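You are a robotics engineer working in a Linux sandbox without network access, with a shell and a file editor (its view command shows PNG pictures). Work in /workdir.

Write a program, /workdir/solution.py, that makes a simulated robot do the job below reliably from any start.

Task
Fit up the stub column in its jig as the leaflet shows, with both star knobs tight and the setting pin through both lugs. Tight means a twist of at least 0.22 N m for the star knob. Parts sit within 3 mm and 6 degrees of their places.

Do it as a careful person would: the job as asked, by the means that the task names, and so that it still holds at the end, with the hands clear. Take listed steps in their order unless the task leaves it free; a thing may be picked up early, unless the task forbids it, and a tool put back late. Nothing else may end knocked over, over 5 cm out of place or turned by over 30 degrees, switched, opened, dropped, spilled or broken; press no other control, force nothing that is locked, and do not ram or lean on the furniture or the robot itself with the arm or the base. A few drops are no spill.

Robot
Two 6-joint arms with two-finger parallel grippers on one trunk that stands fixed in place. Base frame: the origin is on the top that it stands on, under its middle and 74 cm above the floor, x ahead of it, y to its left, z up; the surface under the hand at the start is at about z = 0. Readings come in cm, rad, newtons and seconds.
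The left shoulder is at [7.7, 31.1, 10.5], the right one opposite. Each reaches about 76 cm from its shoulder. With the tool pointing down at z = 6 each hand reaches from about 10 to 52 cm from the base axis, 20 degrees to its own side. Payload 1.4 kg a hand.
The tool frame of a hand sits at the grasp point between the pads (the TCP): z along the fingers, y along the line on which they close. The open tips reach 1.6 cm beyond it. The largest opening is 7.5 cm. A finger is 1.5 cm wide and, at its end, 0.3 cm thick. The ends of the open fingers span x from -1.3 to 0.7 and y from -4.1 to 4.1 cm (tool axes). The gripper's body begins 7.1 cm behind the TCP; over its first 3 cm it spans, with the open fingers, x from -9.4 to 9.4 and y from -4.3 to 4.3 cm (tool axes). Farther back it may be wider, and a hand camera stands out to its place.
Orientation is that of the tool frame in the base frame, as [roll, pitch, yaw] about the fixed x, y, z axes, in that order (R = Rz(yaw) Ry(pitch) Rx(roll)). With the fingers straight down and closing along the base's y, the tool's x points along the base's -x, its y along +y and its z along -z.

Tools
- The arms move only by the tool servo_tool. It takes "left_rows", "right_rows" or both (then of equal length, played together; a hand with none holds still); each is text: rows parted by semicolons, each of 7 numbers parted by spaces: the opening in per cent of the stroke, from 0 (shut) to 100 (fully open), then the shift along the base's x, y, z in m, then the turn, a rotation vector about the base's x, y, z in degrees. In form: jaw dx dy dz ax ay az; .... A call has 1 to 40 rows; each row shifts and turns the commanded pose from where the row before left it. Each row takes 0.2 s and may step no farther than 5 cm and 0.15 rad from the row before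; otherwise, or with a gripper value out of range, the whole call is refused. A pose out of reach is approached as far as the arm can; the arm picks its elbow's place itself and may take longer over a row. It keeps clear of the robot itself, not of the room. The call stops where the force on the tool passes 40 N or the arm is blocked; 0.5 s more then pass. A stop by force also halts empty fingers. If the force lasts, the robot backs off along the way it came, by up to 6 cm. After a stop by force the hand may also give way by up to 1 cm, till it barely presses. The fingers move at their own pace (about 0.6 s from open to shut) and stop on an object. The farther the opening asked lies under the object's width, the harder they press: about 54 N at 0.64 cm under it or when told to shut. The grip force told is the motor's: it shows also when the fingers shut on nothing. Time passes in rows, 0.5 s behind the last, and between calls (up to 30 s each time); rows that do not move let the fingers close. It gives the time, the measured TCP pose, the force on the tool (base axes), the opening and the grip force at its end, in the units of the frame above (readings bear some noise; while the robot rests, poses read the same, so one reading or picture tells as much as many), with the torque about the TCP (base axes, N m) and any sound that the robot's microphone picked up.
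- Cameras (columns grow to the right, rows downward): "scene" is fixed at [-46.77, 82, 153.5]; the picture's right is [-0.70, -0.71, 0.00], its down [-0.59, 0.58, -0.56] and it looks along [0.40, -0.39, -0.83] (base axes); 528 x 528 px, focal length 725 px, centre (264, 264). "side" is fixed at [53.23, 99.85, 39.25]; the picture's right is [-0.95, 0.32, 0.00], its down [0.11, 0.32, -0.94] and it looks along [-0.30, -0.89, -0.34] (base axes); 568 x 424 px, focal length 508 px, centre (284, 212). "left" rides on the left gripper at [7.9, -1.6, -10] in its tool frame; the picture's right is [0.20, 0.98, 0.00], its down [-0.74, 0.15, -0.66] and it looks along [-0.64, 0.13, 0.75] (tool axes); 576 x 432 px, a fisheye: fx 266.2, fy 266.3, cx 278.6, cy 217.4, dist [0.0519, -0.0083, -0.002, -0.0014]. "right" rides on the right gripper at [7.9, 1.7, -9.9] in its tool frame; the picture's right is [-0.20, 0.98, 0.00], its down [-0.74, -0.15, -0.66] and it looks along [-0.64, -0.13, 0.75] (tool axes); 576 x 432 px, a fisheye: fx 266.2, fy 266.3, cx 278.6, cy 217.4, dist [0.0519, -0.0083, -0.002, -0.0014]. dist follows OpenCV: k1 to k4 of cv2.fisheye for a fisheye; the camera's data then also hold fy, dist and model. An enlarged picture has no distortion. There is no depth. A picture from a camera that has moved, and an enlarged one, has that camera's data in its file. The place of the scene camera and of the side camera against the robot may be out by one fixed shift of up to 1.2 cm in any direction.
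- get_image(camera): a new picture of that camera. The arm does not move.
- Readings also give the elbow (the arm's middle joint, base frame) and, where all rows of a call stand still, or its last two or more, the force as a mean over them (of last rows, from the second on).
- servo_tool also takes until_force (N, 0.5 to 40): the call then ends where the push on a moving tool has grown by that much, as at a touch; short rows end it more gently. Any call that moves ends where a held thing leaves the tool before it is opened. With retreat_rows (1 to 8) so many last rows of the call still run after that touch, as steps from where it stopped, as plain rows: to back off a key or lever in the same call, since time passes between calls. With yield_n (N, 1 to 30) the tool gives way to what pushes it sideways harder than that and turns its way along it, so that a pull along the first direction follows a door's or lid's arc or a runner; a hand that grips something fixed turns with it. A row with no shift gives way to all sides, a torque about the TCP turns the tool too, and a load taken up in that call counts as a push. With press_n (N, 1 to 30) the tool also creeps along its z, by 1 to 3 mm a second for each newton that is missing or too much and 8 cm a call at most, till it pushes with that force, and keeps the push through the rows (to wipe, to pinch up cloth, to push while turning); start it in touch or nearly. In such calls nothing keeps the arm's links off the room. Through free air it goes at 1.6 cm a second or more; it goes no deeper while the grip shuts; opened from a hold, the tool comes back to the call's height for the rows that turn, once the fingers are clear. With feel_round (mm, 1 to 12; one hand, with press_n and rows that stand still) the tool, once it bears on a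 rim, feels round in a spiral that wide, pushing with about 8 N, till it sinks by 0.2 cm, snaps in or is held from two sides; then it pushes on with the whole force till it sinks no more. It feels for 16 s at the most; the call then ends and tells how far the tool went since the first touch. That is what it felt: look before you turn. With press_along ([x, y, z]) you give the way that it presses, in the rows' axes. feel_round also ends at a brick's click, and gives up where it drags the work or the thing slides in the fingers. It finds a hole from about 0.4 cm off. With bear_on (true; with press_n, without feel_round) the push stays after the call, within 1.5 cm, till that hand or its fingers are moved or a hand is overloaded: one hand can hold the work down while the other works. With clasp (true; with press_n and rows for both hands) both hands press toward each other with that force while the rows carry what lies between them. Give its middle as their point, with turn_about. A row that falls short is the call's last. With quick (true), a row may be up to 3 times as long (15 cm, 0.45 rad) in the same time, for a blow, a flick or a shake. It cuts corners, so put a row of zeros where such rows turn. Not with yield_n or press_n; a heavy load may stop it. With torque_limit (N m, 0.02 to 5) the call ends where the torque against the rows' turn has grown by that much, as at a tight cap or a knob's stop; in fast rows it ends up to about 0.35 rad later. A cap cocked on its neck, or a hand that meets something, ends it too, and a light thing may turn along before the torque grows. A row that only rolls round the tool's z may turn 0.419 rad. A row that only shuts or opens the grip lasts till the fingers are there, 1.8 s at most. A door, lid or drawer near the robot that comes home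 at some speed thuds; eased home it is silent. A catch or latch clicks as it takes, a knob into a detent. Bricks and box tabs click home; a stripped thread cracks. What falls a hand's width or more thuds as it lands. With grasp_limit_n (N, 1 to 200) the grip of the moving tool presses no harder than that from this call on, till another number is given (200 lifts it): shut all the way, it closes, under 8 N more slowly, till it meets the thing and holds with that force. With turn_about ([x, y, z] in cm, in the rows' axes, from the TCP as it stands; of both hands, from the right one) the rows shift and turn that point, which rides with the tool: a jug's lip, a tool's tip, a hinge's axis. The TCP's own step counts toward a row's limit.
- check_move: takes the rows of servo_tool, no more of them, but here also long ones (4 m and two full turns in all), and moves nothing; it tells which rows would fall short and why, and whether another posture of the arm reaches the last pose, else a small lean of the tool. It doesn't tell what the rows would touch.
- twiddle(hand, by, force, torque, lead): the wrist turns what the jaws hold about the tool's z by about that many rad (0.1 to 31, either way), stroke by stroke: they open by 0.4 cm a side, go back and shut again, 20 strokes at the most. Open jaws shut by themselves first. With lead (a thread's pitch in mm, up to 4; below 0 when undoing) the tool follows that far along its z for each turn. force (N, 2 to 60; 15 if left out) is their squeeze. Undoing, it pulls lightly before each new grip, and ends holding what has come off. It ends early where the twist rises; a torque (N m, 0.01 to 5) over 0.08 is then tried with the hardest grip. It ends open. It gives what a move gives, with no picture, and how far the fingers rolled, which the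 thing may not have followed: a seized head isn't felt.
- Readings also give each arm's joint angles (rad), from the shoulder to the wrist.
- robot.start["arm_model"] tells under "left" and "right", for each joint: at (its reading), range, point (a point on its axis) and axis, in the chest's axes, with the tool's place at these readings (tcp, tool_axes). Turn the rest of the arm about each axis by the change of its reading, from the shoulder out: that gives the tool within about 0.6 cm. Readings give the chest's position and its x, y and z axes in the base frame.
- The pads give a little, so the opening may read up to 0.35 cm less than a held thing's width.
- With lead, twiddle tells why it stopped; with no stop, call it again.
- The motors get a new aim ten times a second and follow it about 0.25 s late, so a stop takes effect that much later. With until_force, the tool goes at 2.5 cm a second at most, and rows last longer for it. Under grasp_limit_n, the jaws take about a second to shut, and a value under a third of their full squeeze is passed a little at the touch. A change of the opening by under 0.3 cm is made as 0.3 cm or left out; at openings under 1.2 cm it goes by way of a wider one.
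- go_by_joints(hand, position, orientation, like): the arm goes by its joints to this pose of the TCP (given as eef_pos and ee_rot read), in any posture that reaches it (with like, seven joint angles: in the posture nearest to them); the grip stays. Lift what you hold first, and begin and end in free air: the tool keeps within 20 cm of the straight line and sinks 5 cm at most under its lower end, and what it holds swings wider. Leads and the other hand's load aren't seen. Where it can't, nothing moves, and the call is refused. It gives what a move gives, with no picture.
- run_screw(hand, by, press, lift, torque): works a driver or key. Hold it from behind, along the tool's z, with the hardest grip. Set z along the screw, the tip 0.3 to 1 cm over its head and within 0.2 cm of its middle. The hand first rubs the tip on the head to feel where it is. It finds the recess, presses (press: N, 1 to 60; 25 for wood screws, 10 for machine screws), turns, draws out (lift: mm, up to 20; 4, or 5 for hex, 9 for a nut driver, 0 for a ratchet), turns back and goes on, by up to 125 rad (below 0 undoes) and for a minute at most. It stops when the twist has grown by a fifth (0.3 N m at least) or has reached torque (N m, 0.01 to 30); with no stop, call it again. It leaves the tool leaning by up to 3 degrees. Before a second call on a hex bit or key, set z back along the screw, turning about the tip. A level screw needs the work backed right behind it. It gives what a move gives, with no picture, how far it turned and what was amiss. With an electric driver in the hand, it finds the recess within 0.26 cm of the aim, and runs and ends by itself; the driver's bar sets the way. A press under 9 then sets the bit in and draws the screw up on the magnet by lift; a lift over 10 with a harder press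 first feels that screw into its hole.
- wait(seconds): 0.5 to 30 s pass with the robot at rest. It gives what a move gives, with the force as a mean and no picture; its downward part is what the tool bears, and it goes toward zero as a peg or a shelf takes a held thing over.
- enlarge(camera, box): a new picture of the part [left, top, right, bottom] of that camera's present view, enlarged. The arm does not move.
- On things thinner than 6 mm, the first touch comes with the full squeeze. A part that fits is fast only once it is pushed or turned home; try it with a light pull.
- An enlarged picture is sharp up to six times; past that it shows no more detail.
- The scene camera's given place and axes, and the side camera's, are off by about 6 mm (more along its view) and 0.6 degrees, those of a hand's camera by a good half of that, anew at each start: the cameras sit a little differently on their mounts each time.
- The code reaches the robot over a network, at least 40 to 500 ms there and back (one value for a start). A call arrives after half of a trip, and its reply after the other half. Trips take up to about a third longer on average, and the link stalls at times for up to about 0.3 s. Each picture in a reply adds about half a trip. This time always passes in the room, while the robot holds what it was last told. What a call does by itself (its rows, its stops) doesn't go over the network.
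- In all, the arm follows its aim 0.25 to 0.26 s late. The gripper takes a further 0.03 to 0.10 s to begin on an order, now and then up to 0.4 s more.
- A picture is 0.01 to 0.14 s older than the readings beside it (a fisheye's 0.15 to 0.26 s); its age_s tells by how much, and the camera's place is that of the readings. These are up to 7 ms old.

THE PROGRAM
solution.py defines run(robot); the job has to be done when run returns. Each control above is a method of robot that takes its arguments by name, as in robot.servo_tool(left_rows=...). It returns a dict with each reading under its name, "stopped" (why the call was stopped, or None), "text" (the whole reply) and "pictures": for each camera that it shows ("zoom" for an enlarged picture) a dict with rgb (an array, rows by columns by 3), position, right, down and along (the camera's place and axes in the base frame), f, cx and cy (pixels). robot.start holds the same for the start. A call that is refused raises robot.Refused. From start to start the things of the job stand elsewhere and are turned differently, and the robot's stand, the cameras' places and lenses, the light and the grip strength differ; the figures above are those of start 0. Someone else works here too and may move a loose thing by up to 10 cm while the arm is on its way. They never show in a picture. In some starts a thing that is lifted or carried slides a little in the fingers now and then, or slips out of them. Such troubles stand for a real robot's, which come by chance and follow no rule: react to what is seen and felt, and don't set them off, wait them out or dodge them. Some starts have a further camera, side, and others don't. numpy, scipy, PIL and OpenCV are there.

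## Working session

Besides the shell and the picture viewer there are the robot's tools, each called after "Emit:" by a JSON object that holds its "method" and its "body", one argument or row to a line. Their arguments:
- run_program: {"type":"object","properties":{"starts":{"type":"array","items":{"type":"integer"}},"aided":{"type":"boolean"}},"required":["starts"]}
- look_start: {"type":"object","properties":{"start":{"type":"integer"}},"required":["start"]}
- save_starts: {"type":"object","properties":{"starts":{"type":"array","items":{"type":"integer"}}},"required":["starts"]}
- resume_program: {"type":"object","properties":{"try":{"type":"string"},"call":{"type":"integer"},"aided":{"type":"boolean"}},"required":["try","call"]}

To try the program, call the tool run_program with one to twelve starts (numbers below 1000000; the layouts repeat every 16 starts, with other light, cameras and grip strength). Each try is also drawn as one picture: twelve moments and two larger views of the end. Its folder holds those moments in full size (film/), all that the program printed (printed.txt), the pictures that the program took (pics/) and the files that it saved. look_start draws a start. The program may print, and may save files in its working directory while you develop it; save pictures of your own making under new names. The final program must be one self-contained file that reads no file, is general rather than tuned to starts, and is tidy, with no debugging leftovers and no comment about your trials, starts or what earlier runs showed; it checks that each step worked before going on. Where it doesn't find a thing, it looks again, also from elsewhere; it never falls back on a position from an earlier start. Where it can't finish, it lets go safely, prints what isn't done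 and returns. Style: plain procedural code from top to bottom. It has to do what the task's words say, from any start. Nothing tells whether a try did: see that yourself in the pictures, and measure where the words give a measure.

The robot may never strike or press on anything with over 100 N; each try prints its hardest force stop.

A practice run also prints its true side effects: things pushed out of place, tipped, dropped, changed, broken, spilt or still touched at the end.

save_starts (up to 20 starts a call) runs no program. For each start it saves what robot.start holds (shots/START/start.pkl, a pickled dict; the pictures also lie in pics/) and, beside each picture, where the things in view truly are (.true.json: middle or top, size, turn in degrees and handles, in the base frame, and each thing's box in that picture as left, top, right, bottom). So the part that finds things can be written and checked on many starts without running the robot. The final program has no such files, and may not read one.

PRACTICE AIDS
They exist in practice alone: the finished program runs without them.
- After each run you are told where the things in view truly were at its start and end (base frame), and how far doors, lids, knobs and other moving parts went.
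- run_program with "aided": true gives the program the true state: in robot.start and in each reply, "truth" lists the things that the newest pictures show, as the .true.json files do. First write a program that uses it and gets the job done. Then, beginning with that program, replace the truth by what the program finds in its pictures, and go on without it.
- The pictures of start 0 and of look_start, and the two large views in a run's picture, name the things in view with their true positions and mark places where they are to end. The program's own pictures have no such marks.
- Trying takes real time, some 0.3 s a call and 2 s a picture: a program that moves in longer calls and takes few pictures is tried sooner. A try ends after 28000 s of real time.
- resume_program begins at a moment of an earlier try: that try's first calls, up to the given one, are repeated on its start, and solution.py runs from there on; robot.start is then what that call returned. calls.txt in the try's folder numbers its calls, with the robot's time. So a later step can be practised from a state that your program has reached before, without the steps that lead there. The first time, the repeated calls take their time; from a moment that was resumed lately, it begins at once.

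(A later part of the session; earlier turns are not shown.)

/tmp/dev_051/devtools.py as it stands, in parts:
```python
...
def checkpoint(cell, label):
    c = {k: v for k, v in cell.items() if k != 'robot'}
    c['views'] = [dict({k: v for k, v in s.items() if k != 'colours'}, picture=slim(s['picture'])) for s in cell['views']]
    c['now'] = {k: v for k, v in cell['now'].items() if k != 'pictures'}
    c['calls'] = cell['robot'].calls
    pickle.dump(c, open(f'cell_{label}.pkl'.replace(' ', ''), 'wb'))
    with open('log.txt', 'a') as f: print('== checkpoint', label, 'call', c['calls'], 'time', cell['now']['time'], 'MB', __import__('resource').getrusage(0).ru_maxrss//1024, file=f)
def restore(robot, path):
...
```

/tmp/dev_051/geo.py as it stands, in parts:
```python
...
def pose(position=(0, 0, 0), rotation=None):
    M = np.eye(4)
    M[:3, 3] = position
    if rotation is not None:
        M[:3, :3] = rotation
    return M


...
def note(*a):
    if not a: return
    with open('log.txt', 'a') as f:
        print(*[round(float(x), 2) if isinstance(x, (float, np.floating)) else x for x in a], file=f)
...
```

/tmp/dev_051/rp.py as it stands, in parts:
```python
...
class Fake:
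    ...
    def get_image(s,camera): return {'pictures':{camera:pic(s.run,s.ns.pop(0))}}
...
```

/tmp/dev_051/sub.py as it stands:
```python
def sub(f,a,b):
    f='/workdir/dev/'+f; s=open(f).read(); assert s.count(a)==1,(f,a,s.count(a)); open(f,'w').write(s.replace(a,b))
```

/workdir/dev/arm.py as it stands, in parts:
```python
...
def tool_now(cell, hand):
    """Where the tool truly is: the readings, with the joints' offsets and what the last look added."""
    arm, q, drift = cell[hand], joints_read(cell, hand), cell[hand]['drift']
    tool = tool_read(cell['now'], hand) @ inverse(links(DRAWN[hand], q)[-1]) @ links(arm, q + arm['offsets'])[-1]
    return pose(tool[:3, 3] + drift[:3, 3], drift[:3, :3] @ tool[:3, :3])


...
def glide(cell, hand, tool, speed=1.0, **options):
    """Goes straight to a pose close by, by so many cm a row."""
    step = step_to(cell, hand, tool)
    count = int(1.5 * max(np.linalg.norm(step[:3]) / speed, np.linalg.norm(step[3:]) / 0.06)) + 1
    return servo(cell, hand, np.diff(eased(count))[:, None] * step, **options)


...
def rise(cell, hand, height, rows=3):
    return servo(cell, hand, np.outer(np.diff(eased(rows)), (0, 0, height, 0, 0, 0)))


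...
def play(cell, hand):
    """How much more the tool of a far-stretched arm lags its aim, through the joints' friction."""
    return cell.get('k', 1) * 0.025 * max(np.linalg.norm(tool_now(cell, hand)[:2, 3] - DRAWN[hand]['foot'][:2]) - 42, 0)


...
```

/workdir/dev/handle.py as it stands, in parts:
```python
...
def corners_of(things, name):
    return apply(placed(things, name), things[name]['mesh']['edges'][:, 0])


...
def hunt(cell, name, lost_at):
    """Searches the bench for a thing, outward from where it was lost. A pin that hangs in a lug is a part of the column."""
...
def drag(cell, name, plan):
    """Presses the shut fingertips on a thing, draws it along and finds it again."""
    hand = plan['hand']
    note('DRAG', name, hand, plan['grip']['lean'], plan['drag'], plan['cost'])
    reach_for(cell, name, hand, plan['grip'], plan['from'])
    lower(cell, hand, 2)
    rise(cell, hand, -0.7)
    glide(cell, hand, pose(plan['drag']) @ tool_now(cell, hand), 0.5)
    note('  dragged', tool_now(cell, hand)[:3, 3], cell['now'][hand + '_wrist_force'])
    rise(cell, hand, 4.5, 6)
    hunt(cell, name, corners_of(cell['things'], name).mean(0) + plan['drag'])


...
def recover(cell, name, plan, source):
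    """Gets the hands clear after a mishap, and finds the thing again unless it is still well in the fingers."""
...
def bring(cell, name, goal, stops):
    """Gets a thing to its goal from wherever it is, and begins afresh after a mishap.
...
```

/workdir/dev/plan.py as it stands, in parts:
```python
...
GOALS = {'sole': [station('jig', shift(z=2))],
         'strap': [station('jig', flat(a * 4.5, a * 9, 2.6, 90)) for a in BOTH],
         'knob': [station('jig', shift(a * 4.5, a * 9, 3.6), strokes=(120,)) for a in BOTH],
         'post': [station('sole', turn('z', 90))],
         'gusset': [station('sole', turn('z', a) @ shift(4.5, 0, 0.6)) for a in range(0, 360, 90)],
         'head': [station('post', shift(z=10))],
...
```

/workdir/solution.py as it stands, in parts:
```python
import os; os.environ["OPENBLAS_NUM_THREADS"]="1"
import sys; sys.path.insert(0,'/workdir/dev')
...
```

```bash
cd /workdir && awk '$1>=1483 && $1<=1690' runs/051_start514/calls.txt | awk '{printf "%s:%.1f%s ", $1,$2-t,substr($4,1,1); t=$2}'; dev/S 052_start443:35 w35 w41; cat runs/051_start514/pics/1615_right.json; echo; cat runs/051_start514/pics/1623_right.json
```

```text
1483:2579.8s 1484:1.3w 1485:0.1g 1486:0.4e 1487:4.1s 1488:5.7s 1489:6.9s 1490:2.7s 1491:1.2w 1492:0.2g 1493:1.8w 1494:0.2g 1495:0.3e 1496:2.7s 1497:1.5s 1498:1.5s 1499:1.2w 1500:0.2g 1501:0.4e 1502:1.8s 1503:1.5s 1504:1.5s 1505:1.5s 1506:1.6s 1507:1.5s 1508:1.2w 1509:0.2g 1510:0.4e 1511:1.8s 1512:1.5s 1513:1.5s 1514:1.5s 1515:1.5s 1516:1.5s 1517:1.2w 1518:0.2g 1519:0.4e 1520:1.8s 1521:1.5s 1522:1.5s 1523:1.2w 1524:0.2g 1525:0.4e 1526:4.0s 1527:4.9s 1528:1.2w 1529:0.2g 1530:0.4e 1531:2.1s 1532:1.2w 1533:0.2g 1534:0.4e 1535:2.1s 1536:1.5s 1537:1.5s 1538:1.5s 1539:1.5s 1540:1.5s 1541:1.3s 1542:1.2w 1543:1.2w 1544:0.2g 1545:0.4e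 1546:1.8s 1547:1.5s 1548:1.0s 1549:1.3s 1550:1.2w 1551:1.2w 1552:0.2g 1553:0.4e 1554:1.8s 1555:1.9s 1556:1.2w 1557:0.2g 1558:1.9w 1559:0.1g 1560:0.4e 1561:2.6s 1562:1.6s 1563:1.5s 1564:1.5s 1565:1.5s 1566:1.5s 1567:1.5s 1568:1.2w 1569:0.2g 1570:0.4e 1571:1.8s 1572:1.5s 1573:1.5s 1574:1.2w 1575:0.2g 1576:0.4e 1577:1.8s 1578:1.5s 1579:1.6s 1580:1.1w 1581:0.3g 1582:0.4e 1583:4.2s 1584:4.9s 1585:1.2w 1586:1.2w 1587:0.2g 1588:0.4e 1589:2.3s 1590:1.2w 1591:0.2g 1592:0.3e 1593:2.2s 1594:1.5s 1595:1.2s 1596:1.5s 1597:1.1s 1598:1.3s 1599:1.2w 1600:1.2w 1601:0.2g 1602:0.4e 1603:1.6s 1604:1.5s 1605:1.5s 1606:1.2s 1607:1.3s 1608:1.2w 1609:1.1w 1610:0.2g 1611:0.4e 1612:2.2s 1613:1.1s 1614:1.5s 1615:0.9s 1616:1.4s 1617:1.2w 1618:1.1w 1619:0.2g 1620:0.4e 1621:1.9s 1622:1.3s 1623:1.2w 1624:1.2w 1625:0.2g 1626:0.4e 1627:2.2s 1628:2.7s 1629:1.2w 1630:0.2g 1631:1.9w 1632:0.2g 1633:0.3e 1634:3.3s 1635:1.5s 1636:1.5s 1637:1.5s 1638:1.2w 1639:0.2g 1640:0.4e 1641:4.0s 1642:5.0s 1643:1.2w 1644:0.2g 1645:0.4e 1646:2.2s 1647:1.2w 1648:0.2g 1649:0.4e 1650:2.1s 1651:1.1s 1652:1.6s 1653:1.5s 1654:1.2w 1655:0.2g 1656:0.4e 1657:2.6s 1658:1.6s 1659:1.6s 1660:1.5s 1661:1.5s 1662:1.5s 1663:1.2w 1664:0.2g 1665:0.6e 1666:2.6s 1667:0.9s 1668:1.3s 1669:1.2w 1670:1.2w 1671:0.2g 1672:0.4e 1673:1.8s 1674:1.0s 1675:1.5s 1676:1.4s 1677:1.2w 1678:0.1g 1679:0.4e 1680:2.3s 1681:2.8s 1682:1.9s 1683:2.4s 1684:2.3s 1685:2.5s 1686:1.5s 1687:1.5s 1688:1.5s 1689:1.5s 1690:1.5s {"position": [32.84, 10.66, 16.92], "right": [-0.9653, 0.1236, 0.2299], "down": [0.2177, -0.1052, 0.9703], "along": [0.1441, 0.9868, 0.0747], "f": 266.2, "cx": 278.6, "cy": 217.4, "fy": 266.3, "dist": [0.0519, -0.0083, -0.002, -0.0014], "model": "fisheye", "age_s": 0.194}
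{"position": [32.57, 10.21, 17.82], "right": [-0.9673, 0.1243, 0.2215], "down": [0.2075, -0.1167, 0.9713], "along": [0.1465, 0.9854, 0.0871], "f": 266.2, "cx": 278.6, "cy": 217.4, "fy": 266.3, "dist": [0.0519, -0.0083, -0.002, -0.0014], "model": "fisheye", "age_s": 0.197}
```

View /tmp/a.png

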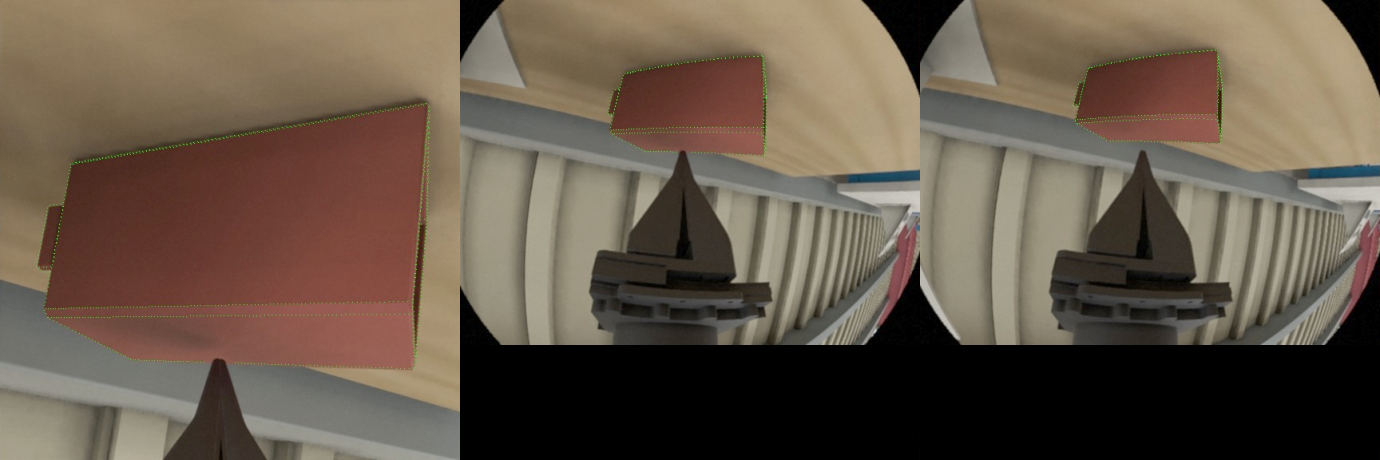

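```bash
cd /workdir/dev && python - <<'E'
from sub import sub
sub('handle.py','''    """Presses the shut fingertips on a thing, draws it along and finds it again."""
    hand = plan['hand']
''','''    """Presses the shut fingertips on a thing, draws it along and finds it again.
    The heavy post, or a thing that has stayed behind before, is pressed harder."""
    hand, start = plan['hand'], corners_of(cell['things'], name).mean(0)
''')
sub('handle.py','''    rise(cell, hand, -0.7)
    glide(cell, hand, pose(plan['drag'])''','''    depth = (2.5 if name == 'post' else 0.7) + play(cell, hand) + 0.5 * min(cell['failures'].count(name), 3)
    rise(cell, hand, -depth, 6)
    note('  pressed', depth, tool_now(cell, hand)[:3, 3], cell['now'][hand + '_wrist_force'])
    glide(cell, hand, pose(plan['drag'])''')
sub('handle.py','''    rise(cell, hand, 4.5, 6)
    hunt(cell, name, corners_of(cell['things'], name).mean(0) + plan['drag'])
''','''    rise(cell, hand, depth + 3.8, 8)
    hunt(cell, name, start + plan['drag'])
    if np.linalg.norm(corners_of(cell['things'], name).mean(0) - start) < 0.3 * np.linalg.norm(plan['drag']):
        cell['failures'].append(name)
''')
E
cat > two.py <<'E'
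import os; os.environ["OPENBLAS_NUM_THREADS"]="1"
import sys; sys.path.insert(0,'/workdir/dev')
from handle import *
from devtools import *
import traceback
def run(robot):
    if robot.start['time']>2000:
        print(robot.start['text'][-1100:])
        for step in ('0 0 0 0.002 0 0 0;0 0 0 0.002 0 0 0;0 0 0 0 0 0 0;0 0 0 0 0 0 0','0 0 0.002 0 0 0 0;0 0 0.002 0 0 0 0;0 0 0 0 0 0 0;0 0 0 0 0 0 0'):
            r=robot.servo_tool(right_rows=step); print(r['time'],r['right_eef_pos'],r['right_wrist_force'],r['right_joint angles'],r['text'][-250:])
        robot.get_image(camera='scene')
        return
    cell=restore(robot,'/workdir/runs/052_start443/cell_trouble0.pkl')
    try:
        plan,name,source=cell['plan']; recover(cell,name,plan,source)
        bring(cell,'post',GOALS['post'][0],[])
    except Exception as e:
        note(traceback.format_exc()); checkpoint(cell,'fail'); print('FAIL',repr(e))
E
cp two.py ../solution.py; python -c "import two"
```

```text
(no output)
```

Emit:
{"method": "resume_program", "body": {
  "try": "052_start443",
  "call": 213
}}

```text
start 443: the program ran to its end; ended at 1964 s after 1247 calls; force stops 0; side effects: col post is still touched; picture: runs/053_start443/film.png
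truly, at the start (base frame, cm): sole plate middle [30.9, 50.3, 2.3], turned -88.0 degrees; slotted head plate middle [43.9, 50.7, 2.3], turned -88.0 degrees; square post middle [57.5, 59.2, 5.3], turned 50.0 degrees; stiffener gusset middle [13.8, -2.1, 4.7], turned -144.0 degrees; stiffener gusset middle [16.8, -6.1, 4.7], turned -144.0 degrees; stiffener gusset middle [19.7, -10.2, 4.7], turned -144.0 degrees; stiffener gusset middle [22.7, -14.2, 4.7], turned -144.0 degrees; fork lug middle [20.7, 2.9, 3.9], turned -144.0 degrees; fork lug middle [23.6, -1.2, 3.9], turned -144.0 degrees; setting pin middle [28.3, -7.6, 3.4], turned -54.0 degrees; clamp strap middle [9.3, 58.4, 0.5], turned 9.0 degrees; clamp strap middle [12.2, 49.7, 0.5], turned 79.0 degrees; star knob middle [48.3, 19.5, 1.2], turned -158.0 degrees; star knob middle [40.1, -9.2, 1.2], turned 56.0 degrees; plate rest middle [36.1, 50.4, 1.0], turned -88.0 degrees; stub column leaflet middle [63.7, 21.8, 13.3], turned -88.0 degrees
truly, at the end (base frame, cm): sole plate middle [32.0, 25.0, 2.3], turned 180.0 degrees; slotted head plate middle [43.9, 50.7, 2.3], turned -88.0 degrees; square post middle [42.8, 26.4, 12.5], turned -97.0 degrees; stiffener gusset middle [13.8, -2.1, 4.7], turned -144.0 degrees; stiffener gusset middle [16.8, -6.1, 4.7], turned -144.0 degrees; stiffener gusset middle [19.7, -10.2, 4.7], turned -144.0 degrees; stiffener gusset middle [22.7, -14.2, 4.7], turned -144.0 degrees; fork lug middle [20.7, 2.9, 3.9], turned -144.0 degrees; fork lug middle [23.6, -1.2, 3.9], turned -144.0 degrees; setting pin middle [28.3, -7.6, 3.4], turned -54.0 degrees; clamp strap middle [9.3, 58.4, 0.5], turned 9.0 degrees; clamp strap middle [12.2, 49.7, 0.5], turned 79.0 degrees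; star knob middle [48.3, 19.5, 1.2], turned -158.0 degrees; star knob middle [40.1, -9.2, 1.2], turned 56.0 degrees; stub column leaflet middle [63.7, 21.8, 13.3], turned -88.0 degrees; plate rest middle [36.1, 50.4, 1.0], turned -88.0 degrees
FAIL Trouble('the post could not be brought to its place')
```

Emit:
{"method": "resume_program", "body": {
  "try": "051_start514",
  "call": 1615
}}

```text
start 514: the program ran to its end; ended at 2759 s after 3 calls; force stops 0; side effects: col lug1 is still touched; picture: runs/054_start514/film.png
truly, at the start (base frame, cm): sole plate middle [32.9, 51.1, 2.3], turned -95.0 degrees; slotted head plate middle [45.8, 49.9, 2.3], turned -95.0 degrees; square post middle [17.6, 60.9, 5.3], turned -122.0 degrees; stiffener gusset middle [29.0, 3.5, 4.7], turned 147.0 degrees; stiffener gusset middle [26.3, -0.7, 4.7], turned 147.0 degrees; stiffener gusset middle [23.6, -4.9, 4.7], turned 147.0 degrees; stiffener gusset middle [20.9, -9.1, 4.7], turned 147.0 degrees; fork lug middle [36.1, -1.0, 3.9], turned 147.0 degrees; fork lug middle [33.4, -5.3, 3.9], turned 147.0 degrees; setting pin middle [29.1, -12.0, 3.4], turned -123.0 degrees; clamp strap middle [45.3, 77.4, 0.5], turned -50.0 degrees; clamp strap middle [8.4, 49.5, 0.5], turned 149.0 degrees; star knob middle [48.6, 16.7, 1.2], turned -28.0 degrees; star knob middle [59.4, -3.8, 1.2], turned 134.0 degrees; plate rest middle [38.1, 50.6, 1.0], turned -95.0 degrees; stub column leaflet middle [65.2, 26.3, 13.3], turned -91.0 degrees
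truly, at the end (base frame, cm): sole plate middle [32.0, 25.0, 2.3], turned -90.0 degrees; slotted head plate middle [32.0, 25.0, 12.3], turned 90.0 degrees; square post middle [32.1, 25.0, 7.3], turned 90.0 degrees; stiffener gusset middle [36.5, 25.0, 5.3], turned 1.0 degrees; stiffener gusset middle [32.0, 29.5, 5.3], turned 90.0 degrees; stiffener gusset middle [27.6, 25.0, 5.3], turned -179.0 degrees; stiffener gusset middle [32.0, 20.6, 5.3], turned -90.0 degrees; fork lug middle [36.1, -1.0, 3.9], turned 147.0 degrees; fork lug middle [33.8, 25.2, 14.7], turned -91.0 degrees; setting pin middle [29.1, -12.0, 3.4], turned -123.0 degrees; clamp strap middle [27.6, 16.0, 3.1], turned 90.0 degrees; clamp strap middle [36.5, 34.0, 3.1], turned 90.0 degrees; star knob middle [27.5, 16.0, 4.8], turned -153.0 degrees; star knob middle [36.5, 34.0, 4.8], turned -29.0 degrees; plate rest middle [38.1, 50.6, 1.0], turned -95.0 degrees; stub column leaflet middle [65.2, 26.3, 13.3], turned -91.0 degrees
time: 2756.1
left_eef_pos: [27.72, 42.09, 22.27]
left_ee_rot: [3.096, 0.531, -2.733]
left_wrist_force: [-0.4, 0.3, -0.6]
left_moment: [-0.01, 0.0, 0.0]
left_grip_width: 6.94
left_gripper_force: 0.1
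left_joint angles: [-0.494, -0.339, 0.0, 1.751, 1.199, 1.573, -0.073]
left_elbow: [-0.01, 26.81, 35.41]
right_eef_pos: [34.45, 23.85, 16.96]
right_ee_rot: [2.986, 0.922, -1.684]
right_wrist_force: [-0.4, 0.6, 0.1]
right_moment: [-0.05, -0.02, -0.02]
right_grip_width: 0.56
right_gripper_force: 58.9
right_joint angles: [0.967, 1.061, 0.0, 0.25, 1.026, 1.04, -0.337]
right_elbow: [20.21, -9.39, 23.4]
right hand out of reach, approached as far as the arm can: row 1 (row 1: the arm is stretched; short by 0.6 cm and 0.0 rad)
right joints allow a turn about the tool's z of: [0.0, -1.745]
chest position: [-0.01, 0.0, 10.5]
chest axes: [[1.0, 0.0, 0.0], [0.0, 1.0, 0.0], [0.0, 0.0, 1.0]]
2757.7 [34.56, 23.71, 17.15] [0.6, 2.0, 2.7] [0.967, 1.028, 0.0, 0.305, 1.0, 1.049, -0.337]  angles: [0.967, 1.028, 0.0, 0.305, 1.0, 1.049, -0.337]
right_elbow: [20.01, -9.7, 24.1]
right joints allow a turn about the tool's z of: [0.0, -1.745]
chest position: [-0.01, 0.0, 10.5]
chest axes: [[1.0, 0.0, 0.0], [0.0, 1.0, 0.0], [0.0, 0.0, 1.0]]
2758.6 [34.56, 23.72, 17.15] [2.3, 0.8, 1.5] [0.967, 1.028, 0.0, 0.305, 0.998, 1.049, -0.337]  as far as the arm can: row 1 (row 1: the arm is stretched; short by 0.4 cm and 0.0 rad)
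right joints allow a turn about the tool's z of: [0.0, -1.745]
chest position: [-0.01, 0.0, 10.5]
chest axes: [[1.0, 0.0, 0.0], [0.0, 1.0, 0.0], [0.0, 0.0, 1.0]]
```

```bash
cd /workdir; grep -v "slide\|moved\|tabs\|^ \[\|spot\|swings\|^look\|  miss\|stand\|^left\|^chest\|^stopped" runs/053_start443/log.txt | cut -c1-170 | head -120
```

```text
RECOGNISE 1 post 0 [60.  58.2  1.2] [0.64, 0.62, 0.63, 0.62] 0.64 327.0 [[ 0.79 -0.62 -0.02]
RECOGNISE 2 post 1 [63.17 57.08  2.62] [0.47, 0.47, 0.47, 0.47, 0.48, 0.47, 0.47, 0.47] 0.48 697.0 [[-0.78  0.62 -0.  ]
DRAG post left 42 [-8.66 -5.    0.  ] 6.42
  pressed 3.03 [64.54 58.28  6.25] [2.6, 2.0, 4.7]
  dragged [54.05 52.35  2.33] [2.1, 1.7, 0.1]
RECOGNISE 8 post 0 [60.8 57.   1.2] [0.69, 0.67, 0.65, 0.65] 0.69 311.0 [[ 0.79 -0.62 -0.01]
RECOGNISE 9 post 1 [63.42 57.45  2.62] [0.52, 0.51, 0.48, 0.49, 0.05, 0.06, 0.06, 0.04] 0.52 480.0 [[ 0.79 -0.62 -0.  ]
DRAG post left 42 [-8.66 -5.    0.  ] 6.57
  pressed 3.54 [64.93 58.58  6.2 ] [1.4, 1.4, 4.7]
  dragged [54.42 52.69  2.04] [5.5, 2.8, -1.0]
RECOGNISE 17 post 0 [61.6 56.6  1.2] [0.63, 0.62, 0.62, 0.62] 0.63 355.0 [[-0.79  0.61 -0.01]
RECOGNISE 18 post 1 [63.12 57.92  2.4 ] [0.61, 0.61, 0.65, 0.67, 0.67, 0.65, 0.65, 0.58] 0.67 736.0 [[ 0.79 -0.61  0.  ]
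DRAG post left 42 [-8.66 -5.    0.  ] 7.09
  pressed 4.05 [65.96 59.2   6.04] [5.8, 2.5, 3.3]
  dragged [57.37 54.85  5.55] [2.8, 2.2, 3.7]
RECOGNISE 26 post 0 [55.2 49.8  1.2] [0.72, 0.71, 0.69, 0.68] 0.72 231.0 [[ 0.97 -0.26  0.01]
RECOGNISE 27 post 1 [56.01 50.83  2.42] [0.67, 0.67, 0.62, 0.65, 0.67, 0.67, 0.65, 0.65] 0.67 645.0 [[ 0.97 -0.25 -0.  ]
PICK post left lean 30 cost 2.21 t 682.8
TROUBLE the left hand does not get to the post None 
== checkpoint trouble 3 call 418 time 697.0 MB 258
PICK post left lean 30 cost 5.1 t 713.7
AGAIN post post 0.54 0.54 111.79 109.09
AGAIN post post 0.54 0.55 127.07 129.83
AGAIN post post 0.52 0.51 145.96 126.35
  shut 4.98
AGAIN post post 0.52 0.44 144.91 48.24
  gripped [-0.09 -0.    0.01 -0.04  0.22  0.04]
AGAIN post post 0.49 0.46 90.9 58.51
MEET left 10.99 53 70 [-1.18 -0.46  2.46  0.73  0.97 -1.88] [0.84 0.47 1.21 0.65 0.81 0.57]
AGAIN post post 0.29 0.62 -125.92 223.5
SLID post [ 0.14  0.    0.26 -0.16 -4.62 -0.02]
AGAIN right post 0.45 0.63 17.43 81.62
  shut 5.02
AGAIN post post 0.61 0.61 96.9 96.97
  gripped [ 0.24  0.07  0.09 -0.35  0.08 -0.01]
AGAIN post post 0.58 0.57 93.23 89.99
AGAIN post post 0.59 0.58 45.35 35.43
== checkpoint carried post call 513 time 841.9 MB 258
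AGAIN post post 0.59 0.58 72.38 68.82
  lined 0.14 0.36 [-0.03 -0.01  0.96 -1.45  1.47  0.37]
  lined 0.12 0.13 [-0.02 -0.12  0.89 -1.6   1.46 -0.06]
  seat 0 [ 0.06 -0.06  0.42 -0.9  -0.41 -0.53] [-0.2, 0.0, 1.0]
AGAIN post post 0.6 0.67 76.18 102.28
SLID post [-0.03  0.01  0.05  1.19  3.58  0.86]
  seat seen [ 0.05 -0.12  0.52 -1.34  0.07 -0.44]
AGAIN post post 0.61 0.56 80.43 63.44
  lined 0.11 0.26 [-0.02  0.17  1.05  1.46  1.36 -0.24]
  seat 1 [ 0.33  0.18  0.51  0.56 -1.11  0.52] [0.3, -0.9, 0.4]
AGAIN post post 0.62 0.62 83.39 82.86
  seat seen [-0.24 -0.05  0.43 -0.27  1.7   0.86]
SLID post [ 0.15 -0.03 -0.19  0.04  2.08 -0.45]
STOP right stopped in row 4 (right hand): the arm was blocked; the commanded pose is now the measured one [-0.1, -0.1, -0.2] [31.96, 24.12, 11.85]
  lined 0.66 0.98 [-0.2  -0.18  0.39 -1.32 -0.58 -0.32]
   held up 1.49 [-0.2   0.38  1.52  0.04 -0.01  0.02]
  lined 0.68 1.13 [-0.22 -0.11  0.39 -1.01 -0.57 -0.45]
   held up 1.59 [-0.    0.42  1.55  0.04 -0.02  0.01]
  lined 0.69 1.16 [-0.2  -0.05  0.37 -0.86 -0.6  -0.39]
   held up 1.48 [ 0.03  0.36  1.53  0.04 -0.03  0.02]
  lined 0.69 1.05 [-0.22 -0.03  0.37 -1.01 -0.6  -0.22]
TROUBLE something holds the post up None 
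== checkpoint trouble 4 call 586 time 929.3 MB 258
AGAIN post post 0.56 0.55 38.15 30.07
AGAIN post post 0.61 0.55 110.68 84.11
== checkpoint carried post call 594 time 937.7 MB 258
  lined 0.29 0.75 [-0.15 -0.37  0.83 -1.37  1.84 -0.64]
STOP right stopped in row 4 (right hand): the arm was blocked; the commanded pose is now the measured one [-0.2, -0.8, -0.3] [31.85, 24.36, 11.98]
  lined 0.5 1.64 [-0.29 -0.09  0.52 -1.32  3.1   0.33]
   held up 1.22 [-0.03  0.02  1.22  0.05 -0.01 -0.  ]
  lined 0.59 0.9 [-0.25 -0.03  0.42 -0.77  1.14 -0.37]
   held up 1.22 [-0.07  0.2   1.35  0.01 -0.02  0.01]
  lined 0.5 1.43 [-0.24 -0.03  0.51 -1.34  2.88  0.34]
  seat 0 [-0.1   0.13  0.34 -0.07  0.59  0.09] [-0.2, -0.9, 1.3]
  seat seen [-0.18 -0.1   0.36 -0.5  -0.25  0.35]
   held up 1.38 [0.12 0.59 1.44 0.03 0.01 0.01]
  lined 0.68 0.75 [-0.19  0.59  0.49  1.76  2.18 -0.17]
   held up 1.43 [ 0.9   0.08  1.3   0.03 -0.01  0.  ]
AGAIN post post 0.59 0.62 73.98 88.28
SLID post [-0.12  0.05  0.13 -1.75  1.93 -0.62]
  lined 0.68 3.05 [-0.28  0.63  0.55  1.85  3.5   2.25]
   held up 1.47 [ 0.65  0.06  1.55  0.06 -0.02 -0.05]
AGAIN post post 0.61 0.61 87.65 88.84
  lined 0.49 1.72 [-0.31  0.18  0.54  1.42  3.22  0.08]
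   held up 1.51 [ 0.18  0.08  1.53  0.06 -0.01 -0.01]
AGAIN post post 0.6 0.57 80.98 70.58
  lined 0.53 1.39 [-0.33  0.26  0.52  1.73  2.87  0.1 ]
  seat 1 [-0.02  0.18  0.42  0.88  0.11  0.67] [0.6, -1.4, -0.5]
AGAIN post post 0.59 0.63 72.29 87.95
SLID post [ 0.14 -0.04 -0.19  0.88  0.37  0.31]
  seat seen [-0.18 -0.05  0.34 -0.1  -0.62  0.58]
   held up 1.23 [-0.25  0.17  1.25  0.07 -0.05 -0.01]
AGAIN post post 0.59 0.6 75.68 77.8
  lined 0.69 2.53 [-0.25  0.01  0.4  -0.31  0.73 -0.18]
STOP right stopped in row 4 (right hand): the arm was blocked; the commanded pose is now the measured one [-0.8, -0.7, -0.4] [31.97, 24.07, 11.81]
AGAIN post post 0.59 0.59 73.45 72.66
  lined 0.68 0.99 [-0.17 -0.    0.37 -0.86 -0.75 -0.1 ]
   held up 1.58 [ 0.16  0.37  1.58  0.04 -0.03  0.  ]
AGAIN post post 0.58 0.57 70.76 66.15
  lined 0.7 1.12 [-0.18  0.    0.36 -0.76 -0.69 -0.25]
   held up 1.61 [ 0.02  0.42  1.62  0.04 -0.03  0.01]
AGAIN post post 0.58 0.61 69.34 81.44
  lined 0.66 2.44 [-0.25  0.    0.44 -0.87  0.85 -0.24]
TROUBLE something holds the post up None 
== checkpoint trouble 5 call 705 time 1064.9 MB 258
AGAIN post post 0.61 0.66 72.26 91.73
SLID post [-0.3   0.02  0.27 -0.11 -0.13 -0.01]
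== checkpoint carried post call 714 time 1080.2 MB 258
  lined 0.1 0.57 [ 0.02 -0.05  1.28  0.08 -0.27 -0.5 ]
AGAIN post post 0.47 0.57 30.38 58.92
IN PLACE post 0.57 [-0.4  -0.11  0.    0.    0.    0.13]
DONE post t 1100.5
PICK post left lean 15 cost 1.43 t 1100.5
  shut 4.98
  gripped [ 0.01  0.01 -0.05 -0.21  0.11  0.17]
AGAIN post post 0.59 0.59 159.67 158.86
AGAIN post post 0.49 0.49 26.24 22.2
AGAIN post post 0.55 0.55 121.21 120.32
== checkpoint carried post call 768 time 1151.2 MB 258
  lined 0.19 0.11 [-0.19 -0.02  1.11 -1.39  1.51  0.03]
  lined 0.19 0.38 [-0.19 -0.    1.09 -1.16  1.62  0.11]
  lined 0.19 0.4 [-0.19  0.    1.09 -1.22  1.76 -0.11]
```

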